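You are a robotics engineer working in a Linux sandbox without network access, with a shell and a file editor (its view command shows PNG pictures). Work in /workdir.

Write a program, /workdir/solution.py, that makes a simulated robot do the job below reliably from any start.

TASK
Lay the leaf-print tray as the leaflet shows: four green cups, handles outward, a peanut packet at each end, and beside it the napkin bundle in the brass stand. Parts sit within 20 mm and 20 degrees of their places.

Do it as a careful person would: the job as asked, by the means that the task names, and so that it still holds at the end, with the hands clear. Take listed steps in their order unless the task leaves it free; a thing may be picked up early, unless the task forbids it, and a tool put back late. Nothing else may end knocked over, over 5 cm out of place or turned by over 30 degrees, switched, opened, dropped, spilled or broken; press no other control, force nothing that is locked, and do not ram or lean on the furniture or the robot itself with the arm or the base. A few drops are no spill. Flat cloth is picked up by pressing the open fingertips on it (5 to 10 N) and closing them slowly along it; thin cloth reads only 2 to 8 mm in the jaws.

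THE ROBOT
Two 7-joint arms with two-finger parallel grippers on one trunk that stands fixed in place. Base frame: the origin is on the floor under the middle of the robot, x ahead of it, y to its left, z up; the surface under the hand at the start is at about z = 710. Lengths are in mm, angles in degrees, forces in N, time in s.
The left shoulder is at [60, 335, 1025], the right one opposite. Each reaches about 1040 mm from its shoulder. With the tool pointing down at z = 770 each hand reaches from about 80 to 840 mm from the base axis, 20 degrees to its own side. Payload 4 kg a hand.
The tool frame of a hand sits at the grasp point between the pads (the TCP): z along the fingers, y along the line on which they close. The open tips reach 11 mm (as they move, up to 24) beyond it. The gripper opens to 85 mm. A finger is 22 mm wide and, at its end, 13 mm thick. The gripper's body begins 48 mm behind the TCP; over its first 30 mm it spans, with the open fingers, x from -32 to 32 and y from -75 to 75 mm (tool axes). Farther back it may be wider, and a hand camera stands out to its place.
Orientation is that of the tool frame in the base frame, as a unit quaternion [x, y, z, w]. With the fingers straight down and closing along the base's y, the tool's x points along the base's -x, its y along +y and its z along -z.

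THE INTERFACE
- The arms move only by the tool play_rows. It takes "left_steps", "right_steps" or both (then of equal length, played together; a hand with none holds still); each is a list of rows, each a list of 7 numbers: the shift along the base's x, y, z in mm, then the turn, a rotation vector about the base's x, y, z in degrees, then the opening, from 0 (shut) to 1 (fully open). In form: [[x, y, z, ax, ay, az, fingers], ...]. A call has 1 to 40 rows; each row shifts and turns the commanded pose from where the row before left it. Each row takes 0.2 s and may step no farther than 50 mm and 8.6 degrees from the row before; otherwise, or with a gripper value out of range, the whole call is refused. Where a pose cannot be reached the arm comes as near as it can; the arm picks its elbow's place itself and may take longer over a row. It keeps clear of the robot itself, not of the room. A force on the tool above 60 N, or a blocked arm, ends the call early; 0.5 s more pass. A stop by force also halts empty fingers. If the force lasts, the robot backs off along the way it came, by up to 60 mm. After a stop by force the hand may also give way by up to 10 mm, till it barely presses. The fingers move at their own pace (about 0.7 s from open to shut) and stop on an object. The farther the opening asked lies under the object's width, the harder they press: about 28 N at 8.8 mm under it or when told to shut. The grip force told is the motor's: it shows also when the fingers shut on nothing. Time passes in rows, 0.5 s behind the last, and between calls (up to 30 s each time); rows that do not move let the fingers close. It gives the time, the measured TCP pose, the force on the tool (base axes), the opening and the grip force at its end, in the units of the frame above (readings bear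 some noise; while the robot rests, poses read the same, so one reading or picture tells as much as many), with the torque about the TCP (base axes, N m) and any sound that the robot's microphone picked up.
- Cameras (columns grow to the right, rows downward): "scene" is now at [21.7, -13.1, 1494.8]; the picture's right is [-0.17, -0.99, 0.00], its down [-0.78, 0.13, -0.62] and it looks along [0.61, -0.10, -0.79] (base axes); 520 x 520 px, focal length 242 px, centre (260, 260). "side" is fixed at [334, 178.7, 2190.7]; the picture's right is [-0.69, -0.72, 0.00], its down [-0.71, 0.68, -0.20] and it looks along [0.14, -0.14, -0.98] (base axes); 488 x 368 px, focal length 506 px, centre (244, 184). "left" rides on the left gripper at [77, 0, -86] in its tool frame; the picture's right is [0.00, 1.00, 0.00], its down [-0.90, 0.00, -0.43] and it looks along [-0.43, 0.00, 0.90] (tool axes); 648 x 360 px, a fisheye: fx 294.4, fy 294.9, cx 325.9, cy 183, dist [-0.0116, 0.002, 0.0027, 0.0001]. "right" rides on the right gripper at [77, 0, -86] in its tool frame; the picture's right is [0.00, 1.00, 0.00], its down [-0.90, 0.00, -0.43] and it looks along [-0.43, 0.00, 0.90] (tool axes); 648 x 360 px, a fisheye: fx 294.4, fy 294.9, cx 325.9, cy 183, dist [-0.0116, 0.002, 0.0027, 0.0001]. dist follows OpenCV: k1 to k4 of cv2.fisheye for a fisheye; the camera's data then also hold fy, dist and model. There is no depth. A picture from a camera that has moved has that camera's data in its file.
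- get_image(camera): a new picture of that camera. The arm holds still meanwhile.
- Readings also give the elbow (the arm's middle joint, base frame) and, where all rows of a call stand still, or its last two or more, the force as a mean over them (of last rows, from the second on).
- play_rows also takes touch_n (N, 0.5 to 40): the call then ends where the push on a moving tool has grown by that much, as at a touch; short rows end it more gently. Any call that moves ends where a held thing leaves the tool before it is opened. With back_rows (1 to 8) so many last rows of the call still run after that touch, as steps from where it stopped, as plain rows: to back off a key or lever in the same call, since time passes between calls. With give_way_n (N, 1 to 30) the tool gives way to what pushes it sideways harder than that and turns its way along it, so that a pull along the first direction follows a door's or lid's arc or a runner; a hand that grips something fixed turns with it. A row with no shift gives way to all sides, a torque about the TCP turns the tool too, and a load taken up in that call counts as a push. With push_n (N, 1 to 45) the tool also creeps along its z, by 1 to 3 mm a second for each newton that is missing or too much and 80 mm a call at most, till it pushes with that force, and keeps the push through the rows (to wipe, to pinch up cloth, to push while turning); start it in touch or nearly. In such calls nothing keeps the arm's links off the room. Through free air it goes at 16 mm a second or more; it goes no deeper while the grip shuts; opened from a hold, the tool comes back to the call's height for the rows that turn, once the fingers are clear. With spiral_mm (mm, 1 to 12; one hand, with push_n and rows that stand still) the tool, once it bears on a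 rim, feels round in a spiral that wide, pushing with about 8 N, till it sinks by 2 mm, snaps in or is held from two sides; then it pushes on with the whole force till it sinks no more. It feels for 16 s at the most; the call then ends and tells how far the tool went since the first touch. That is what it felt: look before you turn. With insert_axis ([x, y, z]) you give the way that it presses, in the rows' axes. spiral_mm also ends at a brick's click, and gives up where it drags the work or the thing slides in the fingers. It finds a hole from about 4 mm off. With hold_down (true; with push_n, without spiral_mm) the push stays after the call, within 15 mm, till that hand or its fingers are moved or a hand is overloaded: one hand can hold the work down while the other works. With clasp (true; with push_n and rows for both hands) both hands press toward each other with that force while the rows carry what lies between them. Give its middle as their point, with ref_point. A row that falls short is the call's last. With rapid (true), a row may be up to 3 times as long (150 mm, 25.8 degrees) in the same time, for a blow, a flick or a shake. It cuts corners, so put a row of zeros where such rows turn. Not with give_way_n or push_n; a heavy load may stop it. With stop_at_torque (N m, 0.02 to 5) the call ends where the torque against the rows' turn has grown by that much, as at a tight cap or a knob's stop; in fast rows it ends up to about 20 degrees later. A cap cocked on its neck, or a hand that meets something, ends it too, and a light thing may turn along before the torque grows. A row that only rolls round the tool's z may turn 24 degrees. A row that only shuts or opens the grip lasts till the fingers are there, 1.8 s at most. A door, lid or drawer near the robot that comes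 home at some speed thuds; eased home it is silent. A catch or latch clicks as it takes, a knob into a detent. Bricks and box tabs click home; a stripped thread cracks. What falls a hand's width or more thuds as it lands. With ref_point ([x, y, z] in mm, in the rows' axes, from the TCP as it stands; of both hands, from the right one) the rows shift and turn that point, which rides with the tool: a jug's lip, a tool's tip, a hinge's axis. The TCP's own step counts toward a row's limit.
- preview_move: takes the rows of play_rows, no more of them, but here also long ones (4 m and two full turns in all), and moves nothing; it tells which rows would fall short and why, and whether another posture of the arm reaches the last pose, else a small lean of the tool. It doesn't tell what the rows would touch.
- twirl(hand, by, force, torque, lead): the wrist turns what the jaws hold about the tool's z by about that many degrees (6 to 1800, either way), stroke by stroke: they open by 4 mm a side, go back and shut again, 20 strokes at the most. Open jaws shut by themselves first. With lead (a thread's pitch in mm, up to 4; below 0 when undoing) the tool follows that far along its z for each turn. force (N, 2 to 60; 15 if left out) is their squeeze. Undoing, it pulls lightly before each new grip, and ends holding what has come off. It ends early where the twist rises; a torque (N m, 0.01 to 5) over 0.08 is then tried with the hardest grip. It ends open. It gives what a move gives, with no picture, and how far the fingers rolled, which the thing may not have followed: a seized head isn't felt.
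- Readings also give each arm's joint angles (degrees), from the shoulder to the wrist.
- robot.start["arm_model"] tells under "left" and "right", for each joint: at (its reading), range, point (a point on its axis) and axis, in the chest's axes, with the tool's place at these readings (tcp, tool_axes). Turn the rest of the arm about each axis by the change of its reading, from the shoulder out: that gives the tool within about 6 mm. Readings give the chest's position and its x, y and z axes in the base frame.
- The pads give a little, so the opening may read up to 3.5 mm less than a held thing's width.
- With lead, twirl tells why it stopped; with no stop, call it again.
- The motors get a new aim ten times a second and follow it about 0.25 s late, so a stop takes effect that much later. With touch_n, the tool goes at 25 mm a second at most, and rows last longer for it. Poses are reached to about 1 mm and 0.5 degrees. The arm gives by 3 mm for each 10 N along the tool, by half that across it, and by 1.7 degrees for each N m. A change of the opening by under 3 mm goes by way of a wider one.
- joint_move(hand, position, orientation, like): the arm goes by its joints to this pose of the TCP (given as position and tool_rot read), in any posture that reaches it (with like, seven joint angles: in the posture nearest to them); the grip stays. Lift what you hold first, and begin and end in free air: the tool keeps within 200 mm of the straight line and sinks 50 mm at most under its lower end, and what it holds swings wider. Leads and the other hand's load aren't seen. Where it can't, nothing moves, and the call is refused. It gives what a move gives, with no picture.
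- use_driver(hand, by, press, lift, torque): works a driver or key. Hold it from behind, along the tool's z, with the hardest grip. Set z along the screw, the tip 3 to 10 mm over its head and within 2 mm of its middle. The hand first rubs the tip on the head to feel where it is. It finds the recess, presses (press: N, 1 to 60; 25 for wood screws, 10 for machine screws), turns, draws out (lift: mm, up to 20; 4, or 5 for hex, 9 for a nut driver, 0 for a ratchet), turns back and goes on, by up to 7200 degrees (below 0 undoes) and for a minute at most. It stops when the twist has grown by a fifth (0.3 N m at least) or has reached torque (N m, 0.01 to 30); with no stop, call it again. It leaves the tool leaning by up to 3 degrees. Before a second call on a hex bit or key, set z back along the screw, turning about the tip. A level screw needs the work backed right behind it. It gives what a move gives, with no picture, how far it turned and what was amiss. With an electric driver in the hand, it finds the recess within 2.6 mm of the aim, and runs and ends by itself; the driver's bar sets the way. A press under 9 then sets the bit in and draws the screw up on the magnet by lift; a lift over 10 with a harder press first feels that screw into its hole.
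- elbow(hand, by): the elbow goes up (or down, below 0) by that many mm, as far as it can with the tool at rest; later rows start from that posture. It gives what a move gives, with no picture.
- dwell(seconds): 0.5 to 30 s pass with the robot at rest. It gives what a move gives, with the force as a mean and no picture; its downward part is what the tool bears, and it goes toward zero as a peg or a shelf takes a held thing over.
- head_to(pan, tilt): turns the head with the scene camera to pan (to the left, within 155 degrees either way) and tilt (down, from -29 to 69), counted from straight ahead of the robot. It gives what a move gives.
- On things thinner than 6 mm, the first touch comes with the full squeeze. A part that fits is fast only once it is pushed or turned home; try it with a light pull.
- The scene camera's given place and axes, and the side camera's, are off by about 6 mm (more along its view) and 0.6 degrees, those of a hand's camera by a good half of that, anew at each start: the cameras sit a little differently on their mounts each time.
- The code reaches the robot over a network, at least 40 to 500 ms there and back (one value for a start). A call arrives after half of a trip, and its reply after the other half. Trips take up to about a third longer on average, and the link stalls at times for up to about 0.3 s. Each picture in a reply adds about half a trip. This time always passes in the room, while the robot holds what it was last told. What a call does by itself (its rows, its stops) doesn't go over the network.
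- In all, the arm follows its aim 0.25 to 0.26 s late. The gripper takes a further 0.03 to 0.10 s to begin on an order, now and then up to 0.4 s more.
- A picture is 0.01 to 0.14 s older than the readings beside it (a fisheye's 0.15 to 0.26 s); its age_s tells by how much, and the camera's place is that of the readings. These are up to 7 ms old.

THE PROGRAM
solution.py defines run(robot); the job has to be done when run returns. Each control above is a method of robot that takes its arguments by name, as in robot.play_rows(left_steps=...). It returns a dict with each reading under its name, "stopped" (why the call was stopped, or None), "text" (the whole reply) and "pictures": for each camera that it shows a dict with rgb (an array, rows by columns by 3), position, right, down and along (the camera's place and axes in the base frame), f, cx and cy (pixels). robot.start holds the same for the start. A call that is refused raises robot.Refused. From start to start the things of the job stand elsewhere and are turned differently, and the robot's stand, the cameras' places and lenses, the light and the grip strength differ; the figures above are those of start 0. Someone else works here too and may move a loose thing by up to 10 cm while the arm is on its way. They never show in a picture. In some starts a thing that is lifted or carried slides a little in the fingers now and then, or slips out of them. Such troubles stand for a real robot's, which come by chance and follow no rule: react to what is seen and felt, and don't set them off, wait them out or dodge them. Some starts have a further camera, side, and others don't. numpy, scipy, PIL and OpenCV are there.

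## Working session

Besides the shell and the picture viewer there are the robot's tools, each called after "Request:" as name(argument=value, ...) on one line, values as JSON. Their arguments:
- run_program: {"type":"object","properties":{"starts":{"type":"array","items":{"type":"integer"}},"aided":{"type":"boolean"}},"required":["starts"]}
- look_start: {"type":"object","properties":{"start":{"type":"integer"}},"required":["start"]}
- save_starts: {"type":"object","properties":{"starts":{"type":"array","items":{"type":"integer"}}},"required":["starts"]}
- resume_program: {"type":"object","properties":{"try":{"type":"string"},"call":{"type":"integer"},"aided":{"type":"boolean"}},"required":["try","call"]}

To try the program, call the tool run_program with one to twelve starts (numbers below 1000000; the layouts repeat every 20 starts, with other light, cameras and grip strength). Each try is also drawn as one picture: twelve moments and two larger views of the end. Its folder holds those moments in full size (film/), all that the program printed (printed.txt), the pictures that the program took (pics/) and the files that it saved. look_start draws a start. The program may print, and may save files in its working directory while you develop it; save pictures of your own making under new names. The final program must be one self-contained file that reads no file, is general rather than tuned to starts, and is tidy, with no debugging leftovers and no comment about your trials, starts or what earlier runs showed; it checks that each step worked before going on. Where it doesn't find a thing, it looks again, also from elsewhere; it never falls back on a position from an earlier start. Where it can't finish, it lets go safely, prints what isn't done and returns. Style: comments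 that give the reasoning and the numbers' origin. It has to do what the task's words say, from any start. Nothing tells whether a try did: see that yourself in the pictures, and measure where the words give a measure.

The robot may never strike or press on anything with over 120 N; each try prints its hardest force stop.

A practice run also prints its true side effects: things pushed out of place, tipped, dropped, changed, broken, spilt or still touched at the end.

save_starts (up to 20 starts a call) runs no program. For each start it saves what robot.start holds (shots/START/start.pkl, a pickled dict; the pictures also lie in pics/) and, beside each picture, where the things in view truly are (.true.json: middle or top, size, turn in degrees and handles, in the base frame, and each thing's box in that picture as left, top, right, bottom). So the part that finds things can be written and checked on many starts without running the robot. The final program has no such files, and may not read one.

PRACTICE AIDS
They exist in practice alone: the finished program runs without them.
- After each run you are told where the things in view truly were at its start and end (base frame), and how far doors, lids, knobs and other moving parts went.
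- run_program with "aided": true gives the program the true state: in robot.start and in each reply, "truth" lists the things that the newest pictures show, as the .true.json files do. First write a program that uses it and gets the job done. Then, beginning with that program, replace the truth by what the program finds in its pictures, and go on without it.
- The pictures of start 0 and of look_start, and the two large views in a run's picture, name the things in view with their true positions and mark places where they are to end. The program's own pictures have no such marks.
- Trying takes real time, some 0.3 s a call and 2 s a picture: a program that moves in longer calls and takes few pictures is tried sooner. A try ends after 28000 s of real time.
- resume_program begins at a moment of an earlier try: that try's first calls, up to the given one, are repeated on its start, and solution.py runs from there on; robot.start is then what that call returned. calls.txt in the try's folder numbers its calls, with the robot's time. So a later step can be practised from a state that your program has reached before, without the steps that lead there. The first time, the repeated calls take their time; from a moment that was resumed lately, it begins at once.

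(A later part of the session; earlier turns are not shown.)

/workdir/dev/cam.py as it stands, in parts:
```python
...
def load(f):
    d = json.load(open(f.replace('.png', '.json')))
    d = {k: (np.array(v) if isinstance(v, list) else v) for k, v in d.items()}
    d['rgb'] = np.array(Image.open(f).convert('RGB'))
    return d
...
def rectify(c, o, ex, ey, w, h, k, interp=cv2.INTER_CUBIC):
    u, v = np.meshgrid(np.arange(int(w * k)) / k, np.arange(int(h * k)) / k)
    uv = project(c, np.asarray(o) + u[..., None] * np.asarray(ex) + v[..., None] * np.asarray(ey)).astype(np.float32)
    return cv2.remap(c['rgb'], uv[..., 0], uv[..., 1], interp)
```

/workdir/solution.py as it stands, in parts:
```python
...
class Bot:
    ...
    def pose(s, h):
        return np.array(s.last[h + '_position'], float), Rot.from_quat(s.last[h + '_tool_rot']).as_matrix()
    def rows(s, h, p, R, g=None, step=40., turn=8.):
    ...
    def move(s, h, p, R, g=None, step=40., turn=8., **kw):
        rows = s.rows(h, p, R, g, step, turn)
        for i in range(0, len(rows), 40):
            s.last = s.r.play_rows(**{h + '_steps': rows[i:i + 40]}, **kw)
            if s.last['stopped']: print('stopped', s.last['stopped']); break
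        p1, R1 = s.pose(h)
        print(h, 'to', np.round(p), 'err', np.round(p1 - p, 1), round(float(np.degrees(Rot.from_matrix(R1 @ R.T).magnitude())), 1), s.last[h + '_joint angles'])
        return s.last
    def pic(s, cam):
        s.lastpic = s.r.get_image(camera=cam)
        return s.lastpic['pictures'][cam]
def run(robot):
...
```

Request:
run_program(starts=[1])

```text
start 1: the program ran to its end; ended at 74 s after 67 calls; force stops 0; side effects: none; picture: runs/005_start1/film.png
truly, at the start (base frame, mm): green cup middle [464.0, -227.0, 750.0], turned -133.0 degrees; green cup middle [476.0, -373.0, 750.0], turned 49.0 degrees; green cup middle [365.0, -265.0, 750.0], turned 74.0 degrees; green cup middle [326.0, -382.0, 747.0], turned -87.0 degrees; peanut packet middle [396.0, 135.0, 728.0], turned 120.0 degrees; peanut packet middle [451.0, 28.0, 728.0], turned -94.0 degrees; brass napkin stand middle [449.0, -42.0, 752.0], turned -2.0 degrees; napkin bundle middle [446.0, -100.0, 770.0], turned -2.0 degrees; snack board middle [446.0, -115.0, 727.0], turned -92.0 degrees; leaflet middle [821.0, 225.0, 830.0], turned -91.0 degrees; placemat middle [708.0, -174.0, 710.0]; leaf-print serving tray middle [712.0, -172.0, 720.0], turned -88.0 degrees; teaspoon middle [650.0, -525.0, 717.0], turned 5.0 degrees; teaspoon middle [655.0, -575.0, 717.0], turned -4.0 degrees
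truly, at the end (base frame, mm): green cup middle [464.0, -227.0, 750.0], turned -133.0 degrees; green cup middle [476.0, -373.0, 750.0], turned 49.0 degrees; green cup middle [365.0, -265.0, 750.0], turned 74.0 degrees; green cup middle [326.0, -382.0, 747.0], turned -87.0 degrees; peanut packet middle [396.0, 135.0, 728.0], turned 120.0 degrees; peanut packet middle [451.0, 28.0, 728.0], turned -94.0 degrees; brass napkin stand middle [449.0, -42.0, 752.0], turned -2.0 degrees; napkin bundle middle [446.0, -100.0, 770.0], turned -2.0 degrees; leaf-print serving tray middle [712.0, -172.0, 720.0], turned -88.0 degrees; placemat middle [708.0, -174.0, 710.0]; snack board middle [446.0, -115.0, 727.0], turned -92.0 degrees; used napkin middle [923.0, -344.0, 720.0]; leaflet middle [821.0, 225.0, 830.0], turned -91.0 degrees; teaspoon middle [650.0, -525.0, 717.0], turned 5.0 degrees; snack packet middle [661.0, 527.0, 743.0], turned 89.0 degrees; snack packet middle [661.0, 526.0, 724.0], turned 90.0 degrees
left to [749. 120. 895.] err [2.8 0.6 1.4] 0.1 [22.1, 44.9, -5.2, 98.0, 123.1, 28.0, 41.2]
left to [773. 120. 824.] err [-0.7  0.4 -0.6] 0.2 [19.4, 54.9, -8.3, 94.3, 132.4, 33.0, 34.0]
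left to [767. 105. 815.] err [-1.1 -0.9 -0.5] 0.1 [21.4, 56.0, -8.3, 93.8, 130.6, 34.3, 34.2]
left to [769. 135. 817.] err [ 0.4  0.6 -0.8] 0.1 [17.2, 55.3, -9.4, 96.1, 136.2, 34.3, 31.6]
left to [765. 112. 811.] err [-0.8  0.3  0.6] 0.1 [20.2, 56.1, -8.9, 94.9, 132.7, 34.9, 32.9]
left to [770. 128. 820.] err [ 0.1 -1.5 -0.4] 0.3 [18.2, 55.1, -9.1, 95.2, 134.5, 33.5, 32.8]
left to [766.  95. 814.] err [0.2 1.4 0.7] 0.2 [22.1, 56.3, -8.2, 93.1, 129.6, 34.1, 34.9]
left to [773. 225. 820.] err [-0.7 -0.9  1. ] 0.1 [4.4, 53.6, -13.1, 101.3, 150.8, 34.0, 26.6]
left to [776. 330. 820.] err [-0.7 -0.8 -0.4] 0.3 [-11.0, 53.9, -17.2, 103.0, 165.6, 32.1, 24.1]
left to [833. 330. 919.] err [-0.6  2.3 -1.9] 0.1 [-7.0, 46.2, -11.2, 89.9, 153.4, 12.1, 32.3]
left to [830. 225. 919.] err [ 1.4 -1.5  0.6] 0.3 [13.7, 46.1, 3.8, 88.0, 137.8, 10.8, 33.0]
left to [828. 115. 919.] err [-0.   0.6  0.5] 0.3 [39.0, 51.5, 29.9, 82.4, 115.7, 1.8, 34.6]
left to [ 600  150 1000] err [ 0.2 -0.2  0. ] 0.4 [43.3, 45.3, 57.0, 62.0, 143.7, -89.2, 4.5]
right to [ 479 -500 1023] err [-2.6  0.6  1.6] 0.4 [-63.0, 39.1, -74.8, 83.7, 37.4, 85.3, 168.9]
left to [449 -42 860] err [ 0.4 -0.4 -1.1] 0.2 [72.9, 50.5, 55.2, 83.9, 137.1, -68.1, -11.3]
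left to [ 470 -100  880] err [-0.6  0.1  0.8] 0.3 [70.6, 54.5, 54.6, 68.3, 137.3, -76.9, -19.7]
left to [449 -30 850] err [ 1.1 -0.8  0.8] 0.5 [62.0, 44.0, 33.6, 85.1, 153.7, -59.1, 67.5]
left to [449 -60 870] err [-2.3 -1.4 -1.7] 0.5 [55.3, 38.3, 26.7, 92.2, 142.0, -50.4, 79.5]
left to [420 100 850] err [0.7 1.  0.9] 0.7 [69.7, 40.2, 57.4, 108.2, 138.6, -54.9, 6.6]
left to [ 500  250 1000] err [-0.6  3.2  2.5] 0.6 [50.3, 30.6, 64.2, 90.0, 152.3, -77.4, 17.4]
right to [ 400 -320  900] err [ 2.5 -1.3 -1.3] 0.2 [-47.0, 34.3, -70.0, 116.7, 39.2, 57.1, 136.9]
right to [ 350 -382  840] err [ 1.8 -1.4  0.3] 0.5 [-56.6, 36.7, -65.1, 128.7, 48.6, 46.0, 138.1]
right to [ 490 -373  840] err [-1.7  1.7 -0.7] 0.2 [-42.1, 47.2, -59.3, 105.3, 48.6, 57.1, 141.8]
right to [ 449 -140  870] err [ 0.5 -6.2 -0.1] 3.1 [-15.1, 100.4, -131.3, 109.8, 87.4, 117.6, 175.3]
right to [ 700 -172  900] err [ 1.8 -1.  -0.6] 0.4 [-3.1, 76.7, -95.5, 40.6, 85.1, 103.8, 141.1]
```

```bash
cd /workdir; python3 - <<'EOF'
import sys; sys.path.insert(0,'dev')
from cam import *
import glob
fs=sorted(glob.glob('runs/005_start1/pics/0*_left.png'))[1:]
cs=[load(f) for f in fs]
n=np.array([-.866,0,.5]); up=np.array([.5,0,.866]); ex=np.array([-.026,-1,0])
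def P(y,s): return np.array([734.5+.026*(y-225),y,710])+up*s
k=14
ims=[rectify(c,P(175,80),ex,-up,120,70,k).astype(np.float32) for c in cs[:6]]
ref=cv2.cvtColor(ims[3],cv2.COLOR_RGB2GRAY); acc=0
for im in ims:
    g=cv2.cvtColor(im,cv2.COLOR_RGB2GRAY); H=np.eye(3,dtype=np.float32)
    m=np.zeros(g.shape,np.uint8); m[150:-150,100:-100]=1
    _,H=cv2.findTransformECC(ref,g,H,cv2.MOTION_HOMOGRAPHY,(3,100,1e-6),m,15)
    acc=acc+cv2.warpPerspective(im,H,g.shape[::-1],flags=cv2.INTER_CUBIC|cv2.WARP_INVERSE_MAP)
a=acc/6; a=a+1.2*(a-cv2.GaussianBlur(a,(0,0),6))
a=np.clip(a/np.percentile(a,90,axis=(0,1)),0,1)**.65*255
Image.fromarray(a.astype(np.uint8)).save('tmp/above.png')
o=[]
for c,(y,s) in zip(cs[6:11],[(225,45),(330,45),(330,160),(225,160),(115,160)]):
    a=rectify(c,P(y+60,s+45),ex,-up,120,90,5.5).astype(np.float32); o.append((np.clip(a/np.percentile(a,90,axis=(0,1)),0,1)**.65*255).astype(np.uint8))
Image.fromarray(np.vstack([np.hstack(o[2:5]),np.hstack([o[1],o[0],o[0]*0])])).save('tmp/a.png')
fs=fs[11:]+sorted(glob.glob('runs/005_start1/pics/0*_right.png'))[1:]
W=Image.new('RGB',(648*3,360*4))
for i,f in enumerate(fs):
    W.paste(Image.open(f).rotate(180),((i%3)*648,(i//3)*360))
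W.save('tmp/b.png'); print(fs)
EOF
```

```text
['runs/005_start1/pics/046_left.png', 'runs/005_start1/pics/049_left.png', 'runs/005_start1/pics/053_left.png', 'runs/005_start1/pics/056_left.png', 'runs/005_start1/pics/060_left.png', 'runs/005_start1/pics/065_right.png', 'runs/005_start1/pics/068_right.png', 'runs/005_start1/pics/072_right.png', 'runs/005_start1/pics/076_right.png', 'runs/005_start1/pics/079_right.png']
```

View /workdir/tmp/above.png

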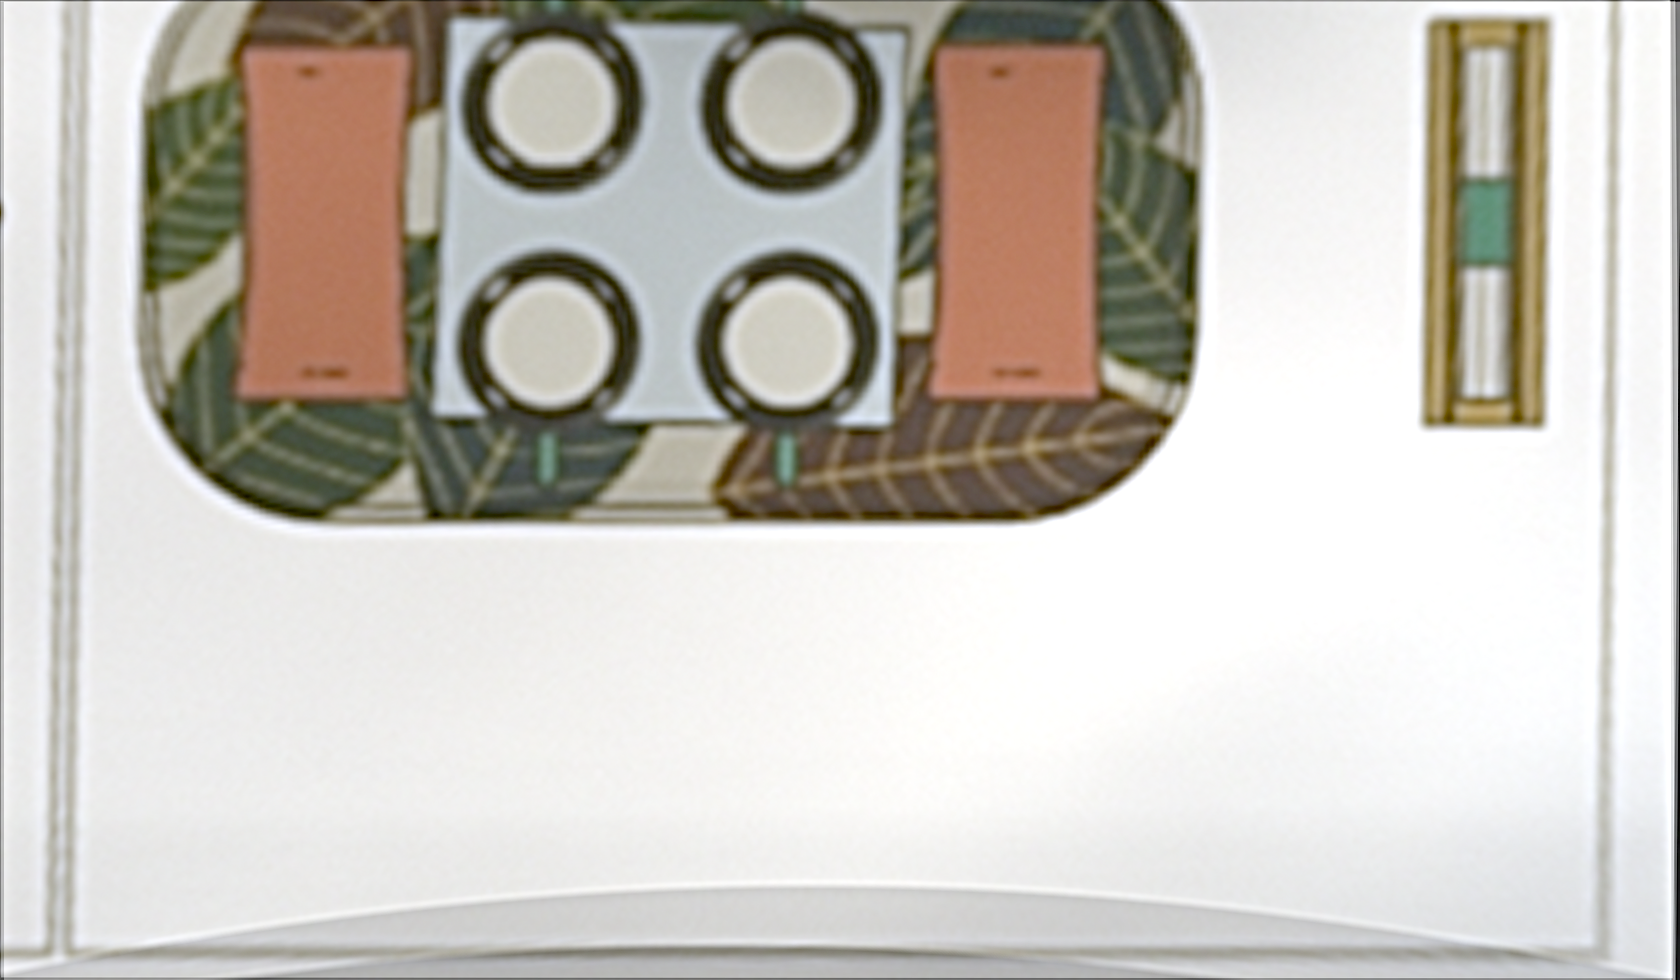

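View /workdir/tmp/a.png

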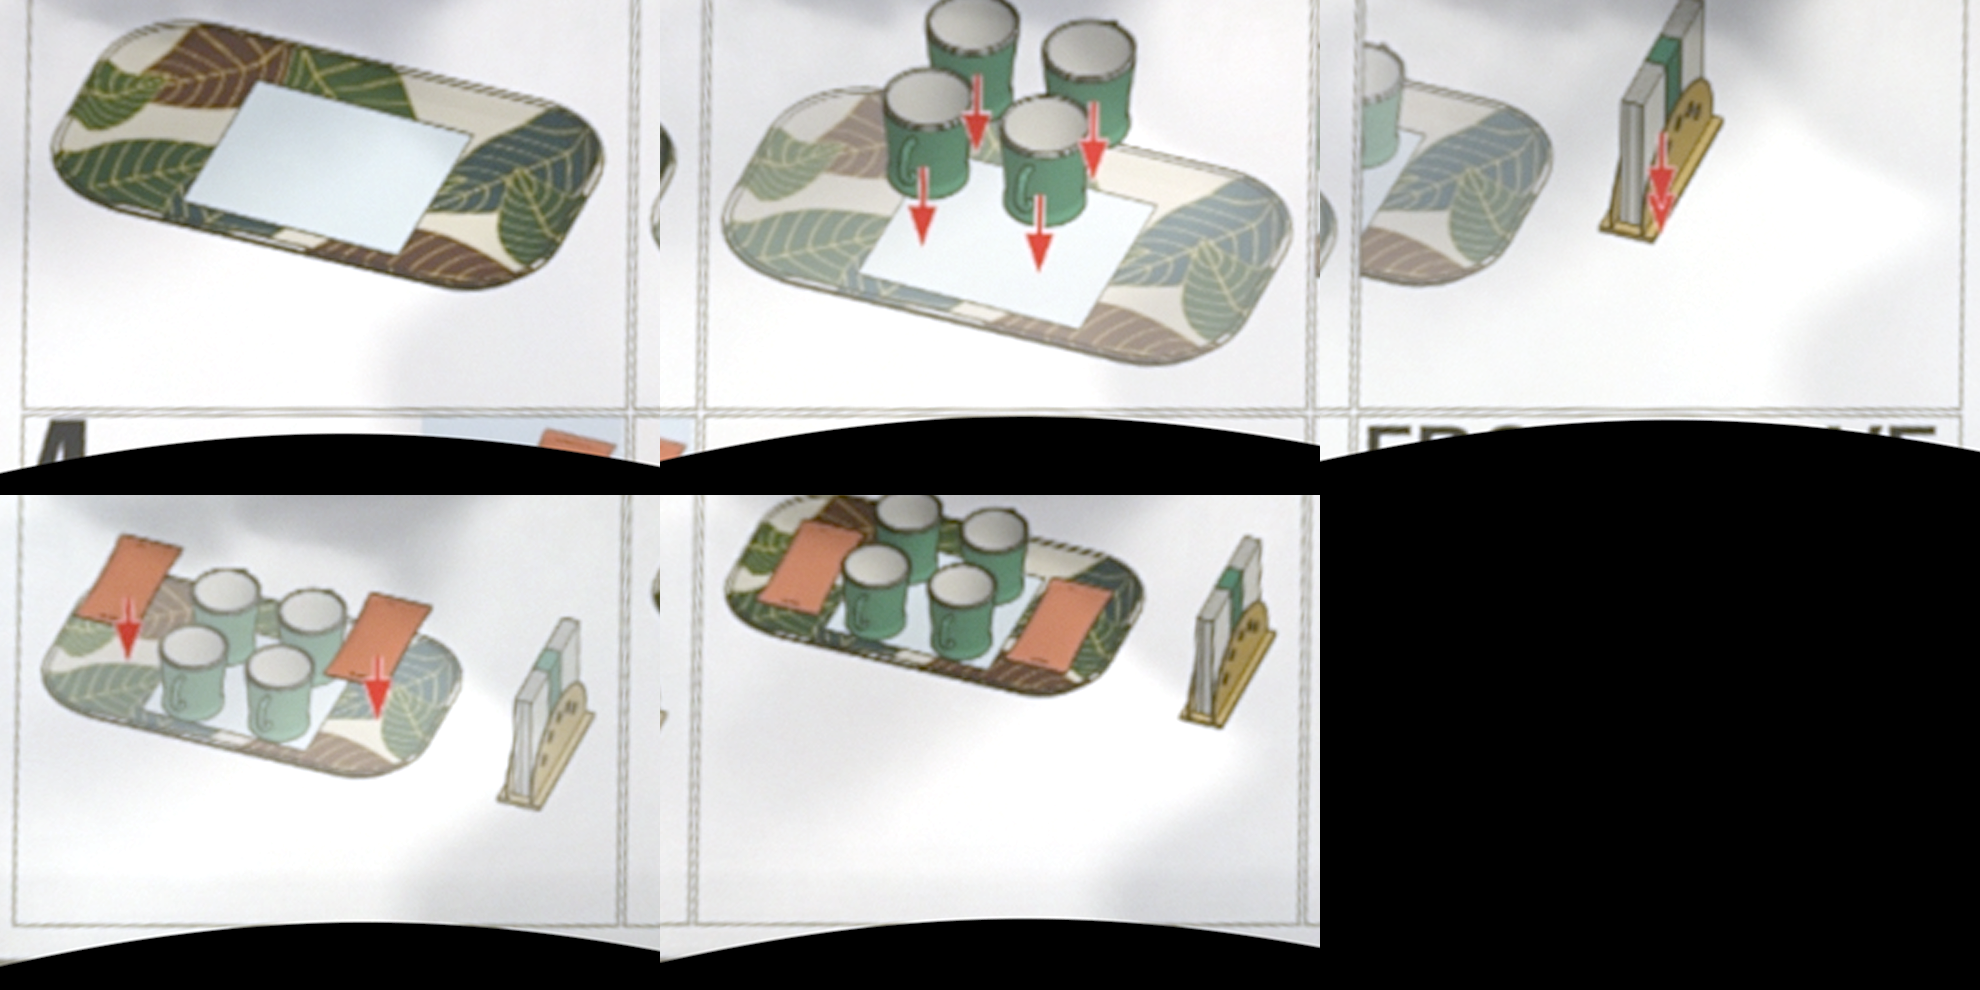

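View /workdir/tmp/b.png

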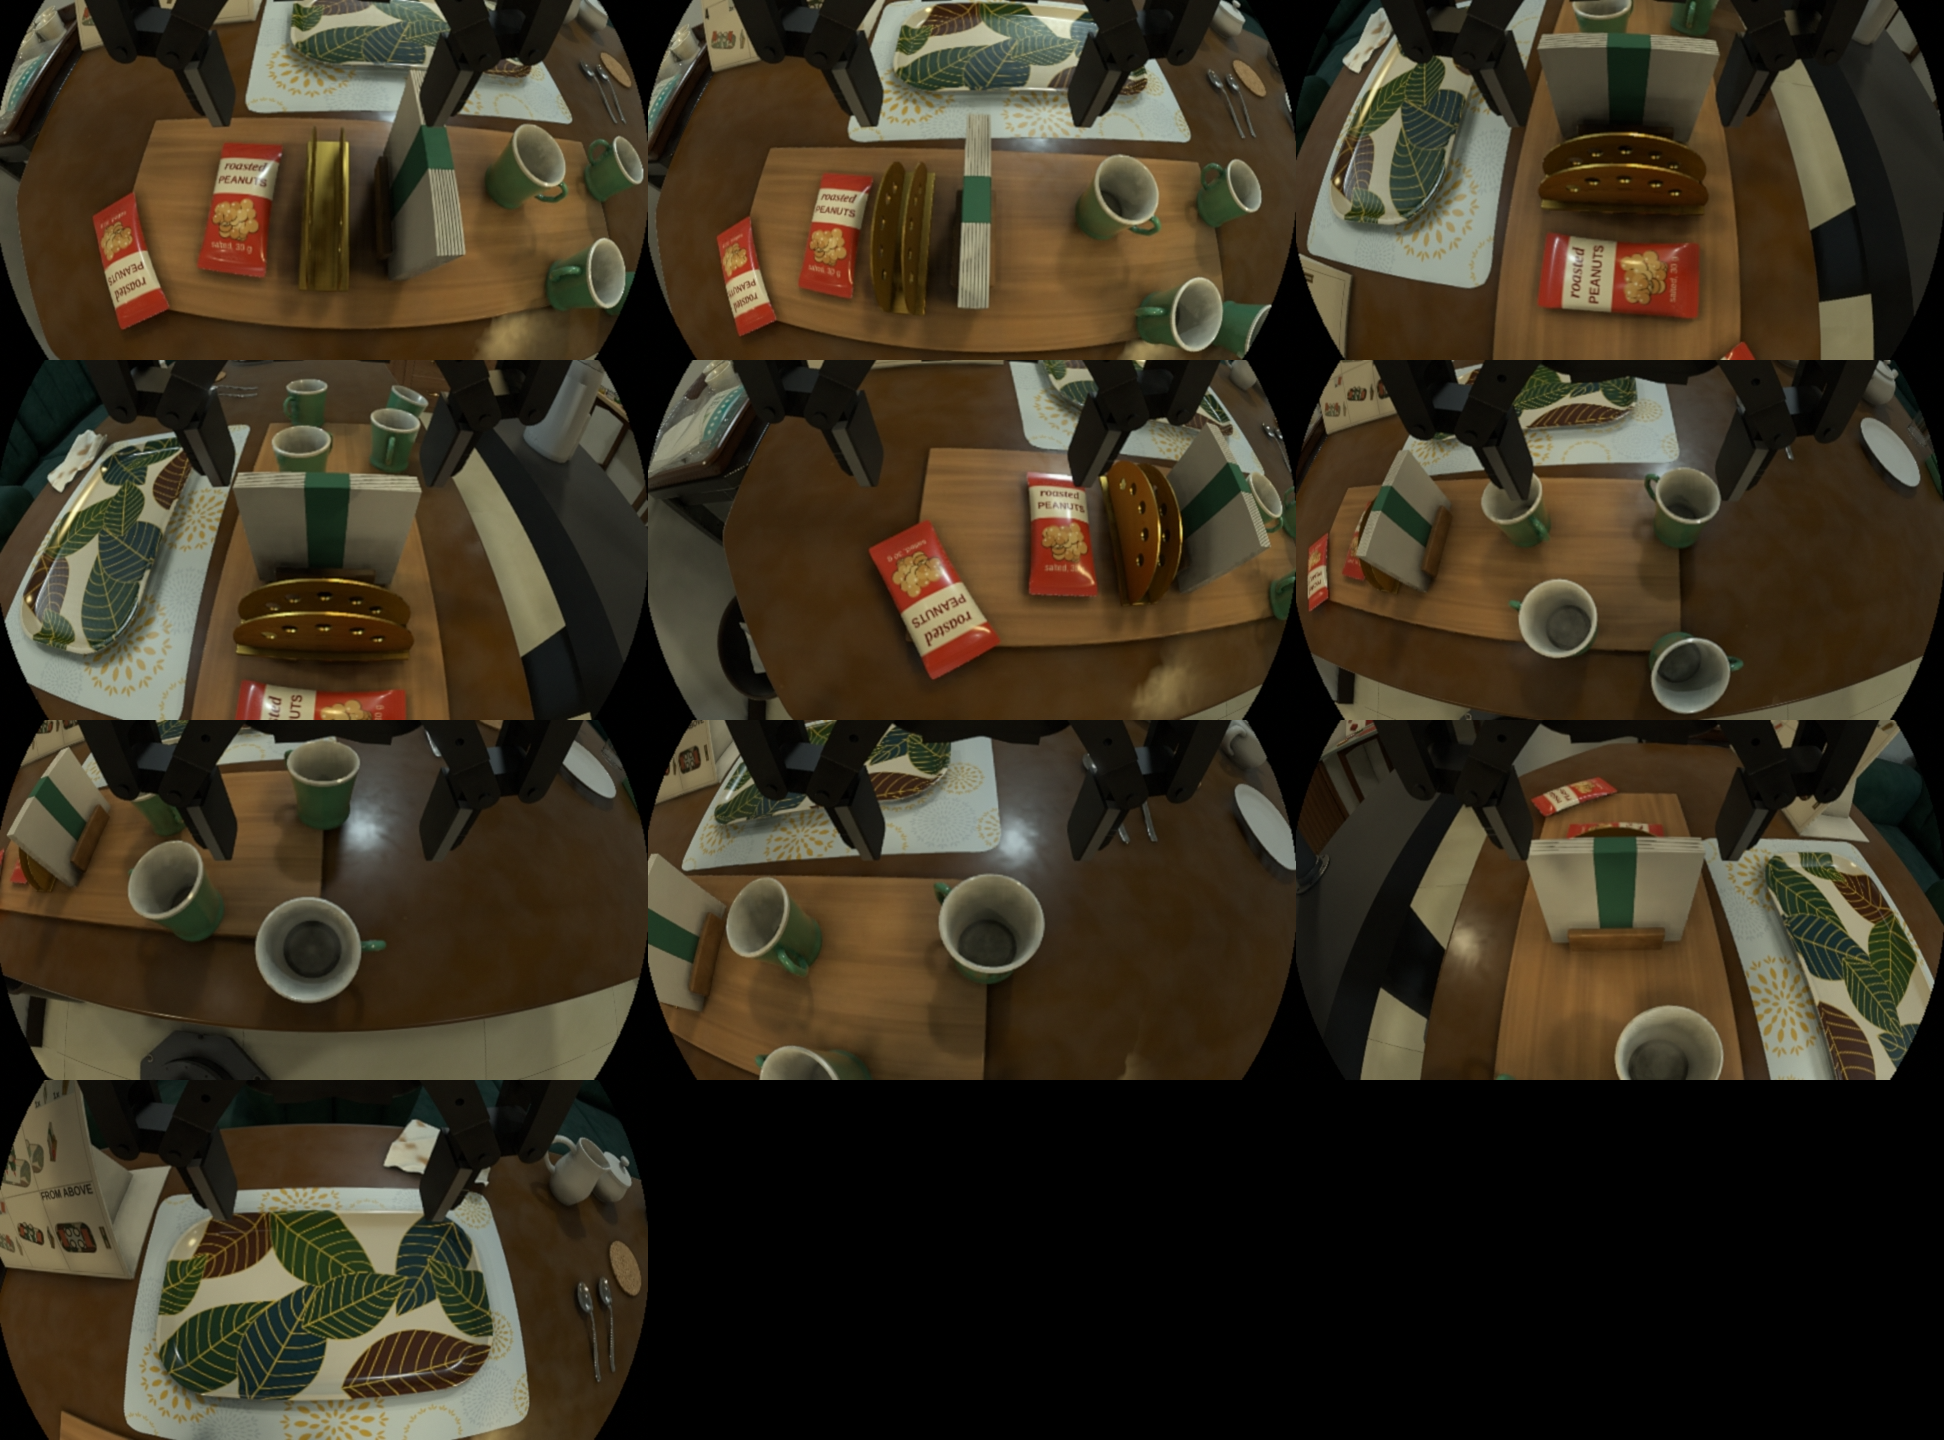

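```bash
cd /workdir; cat > dev/base.py <<'EOF'
import numpy as np, cv2, pickle, math
from scipy.spatial.transform import Rotation as Rot
def Rz(a): return Rot.from_euler('z', a, degrees=True).as_matrix()
def Ry(a): return Rot.from_euler('y', a, degrees=True).as_matrix()
def Rx(a): return Rot.from_euler('x', a, degrees=True).as_matrix()
UP0 = np.diag([1., -1., -1.])
def ori(az, pitch): return Rz(az) @ Ry(-pitch) @ UP0
CAM = np.array([77., 0, -86])
def wrap(a): return (a + 180) % 360 - 180
def posture(h, p, R):
    s = 1 if h == 'left' else -1
    v = np.array(p) - 309.5 * R[:, 2] - [60, 335 * s, 1025]
    d = min(np.linalg.norm(v), 734); a, b = 420.8, 314.4
    psi = math.degrees(math.atan2(v[1], v[0]))
    j2 = math.degrees(math.atan2(np.hypot(v[0], v[1]), v[2]) - math.acos((a*a + d*d - b*b) / (2*a*d)))
    j4 = 180 - math.degrees(math.acos((a*a + b*b - d*d) / (2*a*b)))
    M = (Rz(psi) @ Ry(j2 + j4)).T @ R @ Rz(180)
    a5, j6, a7 = Rot.from_matrix(M).as_euler('ZYZ', degrees=True)
    if abs(a5) > 90: a5, j6, a7 = wrap(a5 + 180), -j6, wrap(a7 + 180)
    return [float(x) for x in (-s * psi, j2, 0, j4, s * a5, j6, s * a7)]
class Bot:
    def __init__(s, robot):
        s.r = robot; s.last = robot.start; s.grip = {'left': 1., 'right': 1.}; s.shots = []
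    def pose(s, h):
        return np.array(s.last[h + '_position'], float), Rot.from_quat(s.last[h + '_tool_rot']).as_matrix()
    def rows(s, h, p, R, g=None, step=40., turn=8., frm=None):
        p0, R0 = frm or s.pose(h)
        if g is not None: s.grip[h] = g
        d = np.array(p, float) - p0; rv = Rot.from_matrix(R @ R0.T).as_rotvec(degrees=True)
        n = max(1, math.ceil(np.linalg.norm(d) / step), math.ceil(np.linalg.norm(rv) / turn))
        return [[*map(float, d / n), *map(float, rv / n), s.grip[h]]] * n
    def rep(s, h, p, R, tag=''):
        p1, R1 = s.pose(h)
        print(tag, h, np.round(p), 'err', np.round(p1 - p, 1), round(float(np.degrees(Rot.from_matrix(R1 @ R.T).magnitude())), 1), np.round(s.last[h + '_joint angles']).astype(int).tolist(), s.last['clock'], s.last['stopped'] or '')
    def move(s, h, p, R, g=None, step=40., turn=8., **kw):
        rows = s.rows(h, p, R, g, step, turn) + [[0] * 6 + [s.grip[h]]] * 2
        for i in range(0, len(rows), 40):
            s.last = s.r.play_rows(**{h + '_steps': rows[i:i + 40]}, **kw)
            if s.last['stopped']: break
        s.rep(h, p, R, 'mv')
    def jump(s, h, p, R):
        s.last = s.r.joint_move(hand=h, position=[float(x) for x in p], orientation=Rot.from_matrix(R).as_quat().tolist(), like=posture(h, p, R))
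        s.rep(h, p, R, 'jm')
    def pic(s, cam):
        r = s.r.get_image(camera=cam); c = r['pictures'][cam]
        s.shots.append(dict(c, hand=cam, truth=r.get('truth'), tcp=s.pose(cam) if cam in s.grip else None, width=s.last.get(cam + '_gripper_width')))
        return c
    def save(s): pickle.dump(s.shots, open('shots.pkl', 'wb'))
EOF
cat > dev/e2.py <<'EOF'
def run(robot):
    b = Bot(robot)
    b.jump('left', (400, 480, 1020), ori(0, 10))
    b.jump('right', (600, -200, 1000), ori(10, 25))
    print(b.last['text'])
    b.last = robot.dwell(seconds=1); b.rep('right', np.array((600, -200, 1000)), ori(10, 25))
    for pick, az0, pitch, place, az1 in [((500,-200,900), 10, 45, (950,-80,900), 15), ((560,-300,900), 60, 40, (900,-80,900), 30), ((560,-100,900), -20, 40, (900,-80,900), 0),
            ((400,-300,900), 100, 20, (780,-180,900), 30), ((400,-100,900), -120, 20, (780,-180,900), 0), ((450,-300,900), 150, 0, (600,-200,900), 0)]:
        try:
            b.jump('right', pick, ori(az0, pitch))
        except robot.Refused as e:
            print('refused', e); continue
        print(robot.preview_move(right_steps=b.rows('right', place, ori(az1, pitch)))['text'])
        b.move('right', place, ori(az1, pitch))
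        b.move('right', place, ori(az1, pitch))
        b.move('right', pick, ori(az0, pitch))
EOF
cat dev/base.py dev/e2.py > solution.py
```

```text
(no output)
```

Request:
run_program(starts=[16], aided=true)

```text
start 16: the program ran to its end; ended at 142 s after 33 calls; force stops 0; side effects: none; picture: runs/006_start16/film.png
truly, at the start (base frame, mm): green cup middle [736.0, -200.0, 749.0], turned -137.0 degrees; green cup middle [704.0, -299.0, 750.0], turned 161.0 degrees; green cup middle [518.0, -164.0, 745.0], turned 114.0 degrees; green cup middle [515.0, -341.0, 745.0], turned 104.0 degrees; peanut packet middle [614.0, 172.0, 728.0], turned 91.0 degrees; peanut packet middle [634.0, 63.0, 728.0], turned -92.0 degrees; brass napkin stand middle [634.0, -7.0, 752.0], turned 0.0 degrees; napkin bundle middle [633.0, -65.0, 770.0], turned 0.0 degrees; snack board middle [633.0, -80.0, 727.0], turned -90.0 degrees
truly, at the end (base frame, mm): green cup middle [736.0, -200.0, 749.0], turned -137.0 degrees; green cup middle [704.0, -299.0, 750.0], turned 161.0 degrees; green cup middle [518.0, -164.0, 745.0], turned 114.0 degrees; green cup middle [515.0, -341.0, 745.0], turned 104.0 degrees; peanut packet middle [614.0, 172.0, 728.0], turned 91.0 degrees; peanut packet middle [634.0, 63.0, 728.0], turned -92.0 degrees; brass napkin stand middle [634.0, -7.0, 752.0], turned 0.0 degrees; napkin bundle middle [633.0, -65.0, 770.0], turned 0.0 degrees; snack board middle [633.0, -80.0, 727.0], turned -90.0 degrees
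ngles: [13.7, 20.0, -0.9, 96.2, 3.5, 39.0, -6.6]
right_elbow: [198.2, -303.9, 1417.7]
chest position: [-0.0, 0.0, 1024.9]
chest axes: [[1.0, 0.0, 0.0], [0.0, 1.0, 0.0], [0.0, 0.0, 1.0]]
head pan, tilt: [-9.7, 44.9]
 right [ 600 -200 1000] err [ 0.  -0.3  0.2] 0.3 [14, 20, -1, 96, 4, 39, -7] 16.8 
jm right [ 500 -200  900] err [-0.2  0.2 -0.1] 0.3 [22, 21, 1, 142, -17, -29, 6] 21.1 
every row is in reach
mv right [950 -80 900] err [0.9 1.4 1.6] 0.3 [18, 70, 12, 28, -15, 37, 4] 25.3 
mv right [950 -80 900] err [ 0.  -0.9  0.3] 0.3 [18, 70, 12, 29, -15, 36, 5] 26.8 
mv right [ 500 -200  900] err [-1.   0.8 -1.7] 0.3 [22, 21, 0, 142, -20, -28, 8] 30.6 
jm right [ 560 -300  900] err [ 0.1 -0.1 -0.1] 0.3 [-20, 32, -1, 108, -58, 48, 123] 37.4 
every row is in reach
mv right [900 -80 900] err [-1.1 -2.2  0.4] 0.4 [20, 65, 26, 40, -48, 45, 39] 41.2 
mv right [900 -80 900] err [ 0.7  0.7 -0.1] 0.4 [20, 65, 26, 40, -48, 45, 39] 42.6 
mv right [ 560 -300  900] err [-1.1  1.5  0.1] 0.4 [-25, 33, -8, 108, -54, 45, 120] 46.1 
jm right [ 560 -100  900] err [ 0.  -0.1  0.4] 0.2 [45, 33, 2, 107, 64, 39, -115] 58.9 
every row is in reach
mv right [900 -80 900] err [ 0.2 -1.8 -0.3] 0.3 [15, 66, -22, 37, 46, 46, -41] 62.4 
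mv right [900 -80 900] err [-0.5  0.1 -0.3] 0.4 [15, 66, -22, 37, 46, 45, -41] 63.8 
mv right [ 560 -100  900] err [1.3 1.8 2.1] 0.2 [45, 33, 2, 106, 63, 39, -114] 66.9 
jm right [ 400 -300  900] err [-0.5 -0.1 -0.2] 0.2 [-12, 21, 0, 116, -23, 53, 127] 80.0 
every row is in reach
mv right [ 780 -180  900] err [-0.7 -0.6  2.5] 0.3 [18, 53, 24, 54, -32, 59, 37] 83.6 
mv right [ 780 -180  900] err [ 0.1 -0.2 -1.8] 0.2 [18, 54, 24, 55, -32, 58, 36] 85.0 
mv right [ 400 -300  900] err [1.6 0.5 0.3] 0.4 [-16, 21, -5, 115, -22, 53, 125] 88.3 
jm right [ 400 -100  900] err [0.1 0.1 0. ] 0.3 [41, 36, 3, 88, 6, 75, -160] 103.7 
every row is in reach
mv right [ 780 -180  900] err [-0.1  0.6  1.2] 0.3 [3, 55, -28, 55, 33, 57, -30] 108.3 
mv right [ 780 -180  900] err [ 0.1  0.3 -1.3] 0.3 [3, 55, -28, 54, 34, 57, -30] 109.7 
mv right [ 400 -100  900] err [ 0.7  0.5 -1.4] 0.3 [43, 36, 6, 88, 4, 74, -159] 114.0 
jm right [ 450 -300  900] err [0.  0.3 0.6] 0.3 [3, 22, -1, 109, 0, 49, 145] 130.3 
every row is in reach
mv right [ 600 -200  900] err [-0.7 -0.9 -0.1] 0.2 [32, 43, 35, 76, -25, 68, 5] 135.7 
mv right [ 600 -200  900] err [ 0.7 -0.3  0.1] 0.2 [32, 43, 35, 76, -25, 69, 5] 137.1 
mv right [ 450 -300  900] err [ 0.6  0.5 -0.1] 0.4 [3, 22, -2, 109, 1, 49, 145] 142.2
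```

```bash
cd /workdir; cat runs/006*/printed.txt | cut -c1-220
```

```text
jm left [ 400  480 1020] err [ 0.2 -0.2  0.4] 0.1 [-25, 4, 3, 108, -6, 59, 30] 6.7 
jm right [ 600 -200 1000] err [ 0.1 -0.2  0.2] 0.3 [14, 20, -1, 96, 4, 39, -7] 14.9 
clock: 14.9
left_position: [400.2, 479.7, 1020.3]
left_tool_rot: [0.996, -0.001, 0.086, 0.0]
left_force: [-0.9, 0.0, 0.2]
left_moment: [0.0, -0.01, 0.02]
left_gripper_width: 85.3
left_finger_force: 0.1
left_joint angles: [-25.4, 4.4, 2.5, 107.8, -5.6, 59.2, 30.5]
left_elbow: [86.4, 349.8, 1443.8]
right_position: [600.1, -200.2, 1000.2]
right_tool_rot: [0.973, 0.087, 0.214, -0.018]
right_force: [0.3, 0.1, -0.6]
right_moment: [-0.01, 0.02, 0.04]
right_gripper_width: 85.2
right_finger_force: 0.1
right_joint angles: [13.7, 20.0, -0.9, 96.2, 3.5, 39.0, -6.6]
right_elbow: [198.2, -303.9, 1417.7]
chest position: [-0.0, 0.0, 1024.9]
chest axes: [[1.0, 0.0, 0.0], [0.0, 1.0, 0.0], [0.0, 0.0, 1.0]]
head pan, tilt: [-9.7, 44.9]
 right [ 600 -200 1000] err [ 0.  -0.3  0.2] 0.3 [14, 20, -1, 96, 4, 39, -7] 16.8 
jm right [ 500 -200  900] err [-0.2  0.2 -0.1] 0.3 [22, 21, 1, 142, -17, -29, 6] 21.1 
every row is in reach
mv right [950 -80 900] err [0.9 1.4 1.6] 0.3 [18, 70, 12, 28, -15, 37, 4] 25.3 
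mv right [950 -80 900] err [ 0.  -0.9  0.3] 0.3 [18, 70, 12, 29, -15, 36, 5] 26.8 
mv right [ 500 -200  900] err [-1.   0.8 -1.7] 0.3 [22, 21, 0, 142, -20, -28, 8] 30.6 
jm right [ 560 -300  900] err [ 0.1 -0.1 -0.1] 0.3 [-20, 32, -1, 108, -58, 48, 123] 37.4 
every row is in reach
mv right [900 -80 900] err [-1.1 -2.2  0.4] 0.4 [20, 65, 26, 40, -48, 45, 39] 41.2 
mv right [900 -80 900] err [ 0.7  0.7 -0.1] 0.4 [20, 65, 26, 40, -48, 45, 39] 42.6 
mv right [ 560 -300  900] err [-1.1  1.5  0.1] 0.4 [-25, 33, -8, 108, -54, 45, 120] 46.1 
jm right [ 560 -100  900] err [ 0.  -0.1  0.4] 0.2 [45, 33, 2, 107, 64, 39, -115] 58.9 
every row is in reach
mv right [900 -80 900] err [ 0.2 -1.8 -0.3] 0.3 [15, 66, -22, 37, 46, 46, -41] 62.4 
mv right [900 -80 900] err [-0.5  0.1 -0.3] 0.4 [15, 66, -22, 37, 46, 45, -41] 63.8 
mv right [ 560 -100  900] err [1.3 1.8 2.1] 0.2 [45, 33, 2, 106, 63, 39, -114] 66.9 
jm right [ 400 -300  900] err [-0.5 -0.1 -0.2] 0.2 [-12, 21, 0, 116, -23, 53, 127] 80.0 
every row is in reach
mv right [ 780 -180  900] err [-0.7 -0.6  2.5] 0.3 [18, 53, 24, 54, -32, 59, 37] 83.6 
mv right [ 780 -180  900] err [ 0.1 -0.2 -1.8] 0.2 [18, 54, 24, 55, -32, 58, 36] 85.0 
mv right [ 400 -300  900] err [1.6 0.5 0.3] 0.4 [-16, 21, -5, 115, -22, 53, 125] 88.3 
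jm right [ 400 -100  900] err [0.1 0.1 0. ] 0.3 [41, 36, 3, 88, 6, 75, -160] 103.7 
every row is in reach
mv right [ 780 -180  900] err [-0.1  0.6  1.2] 0.3 [3, 55, -28, 55, 33, 57, -30] 108.3 
mv right [ 780 -180  900] err [ 0.1  0.3 -1.3] 0.3 [3, 55, -28, 54, 34, 57, -30] 109.7 
mv right [ 400 -100  900] err [ 0.7  0.5 -1.4] 0.3 [43, 36, 6, 88, 4, 74, -159] 114.0 
jm right [ 450 -300  900] err [0.  0.3 0.6] 0.3 [3, 22, -1, 109, 0, 49, 145] 130.3 
every row is in reach
mv right [ 600 -200  900] err [-0.7 -0.9 -0.1] 0.2 [32, 43, 35, 76, -25, 68, 5] 135.7 
mv right [ 600 -200  900] err [ 0.7 -0.3  0.1] 0.2 [32, 43, 35, 76, -25, 69, 5] 137.1 
mv right [ 450 -300  900] err [ 0.6  0.5 -0.1] 0.4 [3, 22, -2, 109, 1, 49, 145] 142.2 
```

```bash
cd /workdir; cat > dev/e3.py <<'EOF'
def run(robot):
    b = Bot(robot)
    T = robot.start['truth']
    get = lambda n: [np.array(t['centre']) for t in T if t['name'] == n]
    bd = get('snack board')[0]; tray = bd + [275, -52, -10]
    def look(h, tgt, az, pitch, dist, off=5):
        R = ori(az, pitch); d = ori(az, pitch - 25.5 + off)[:, 2]
        b.move(h, np.array(tgt) - d * dist - R @ CAM, R); b.pic(h)
    b.jump('left', (400, 480, 1020), ori(0, 10))
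    b.jump('right', (560, -170, 1030), ori(10, 25)); robot.dwell(seconds=.5); b.pic('right')
    look('right', tray, -15, 45, 290)
    look('right', tray, 55, 55, 290)
    look('right', bd + [0, -170, 30], 30, 30, 290)
    look('right', bd + [0, -170, 30], -40, 40, 290)
    look('right', bd + [0, 100, 30], 20, 30, 290)
    look('right', bd + [0, 100, 30], 70, 45, 290)
    for i, c in enumerate(get('green cup')[:2]):
        look('right', c + [0, 0, 20], 20 - 40 * i, 25, 200)
    look('right', get('brass napkin stand')[0] + [0, 0, 20], 0, 35, 220)
    b.save()
EOF
cat dev/base.py dev/e3.py > solution.py
```

```text
(no output)
```

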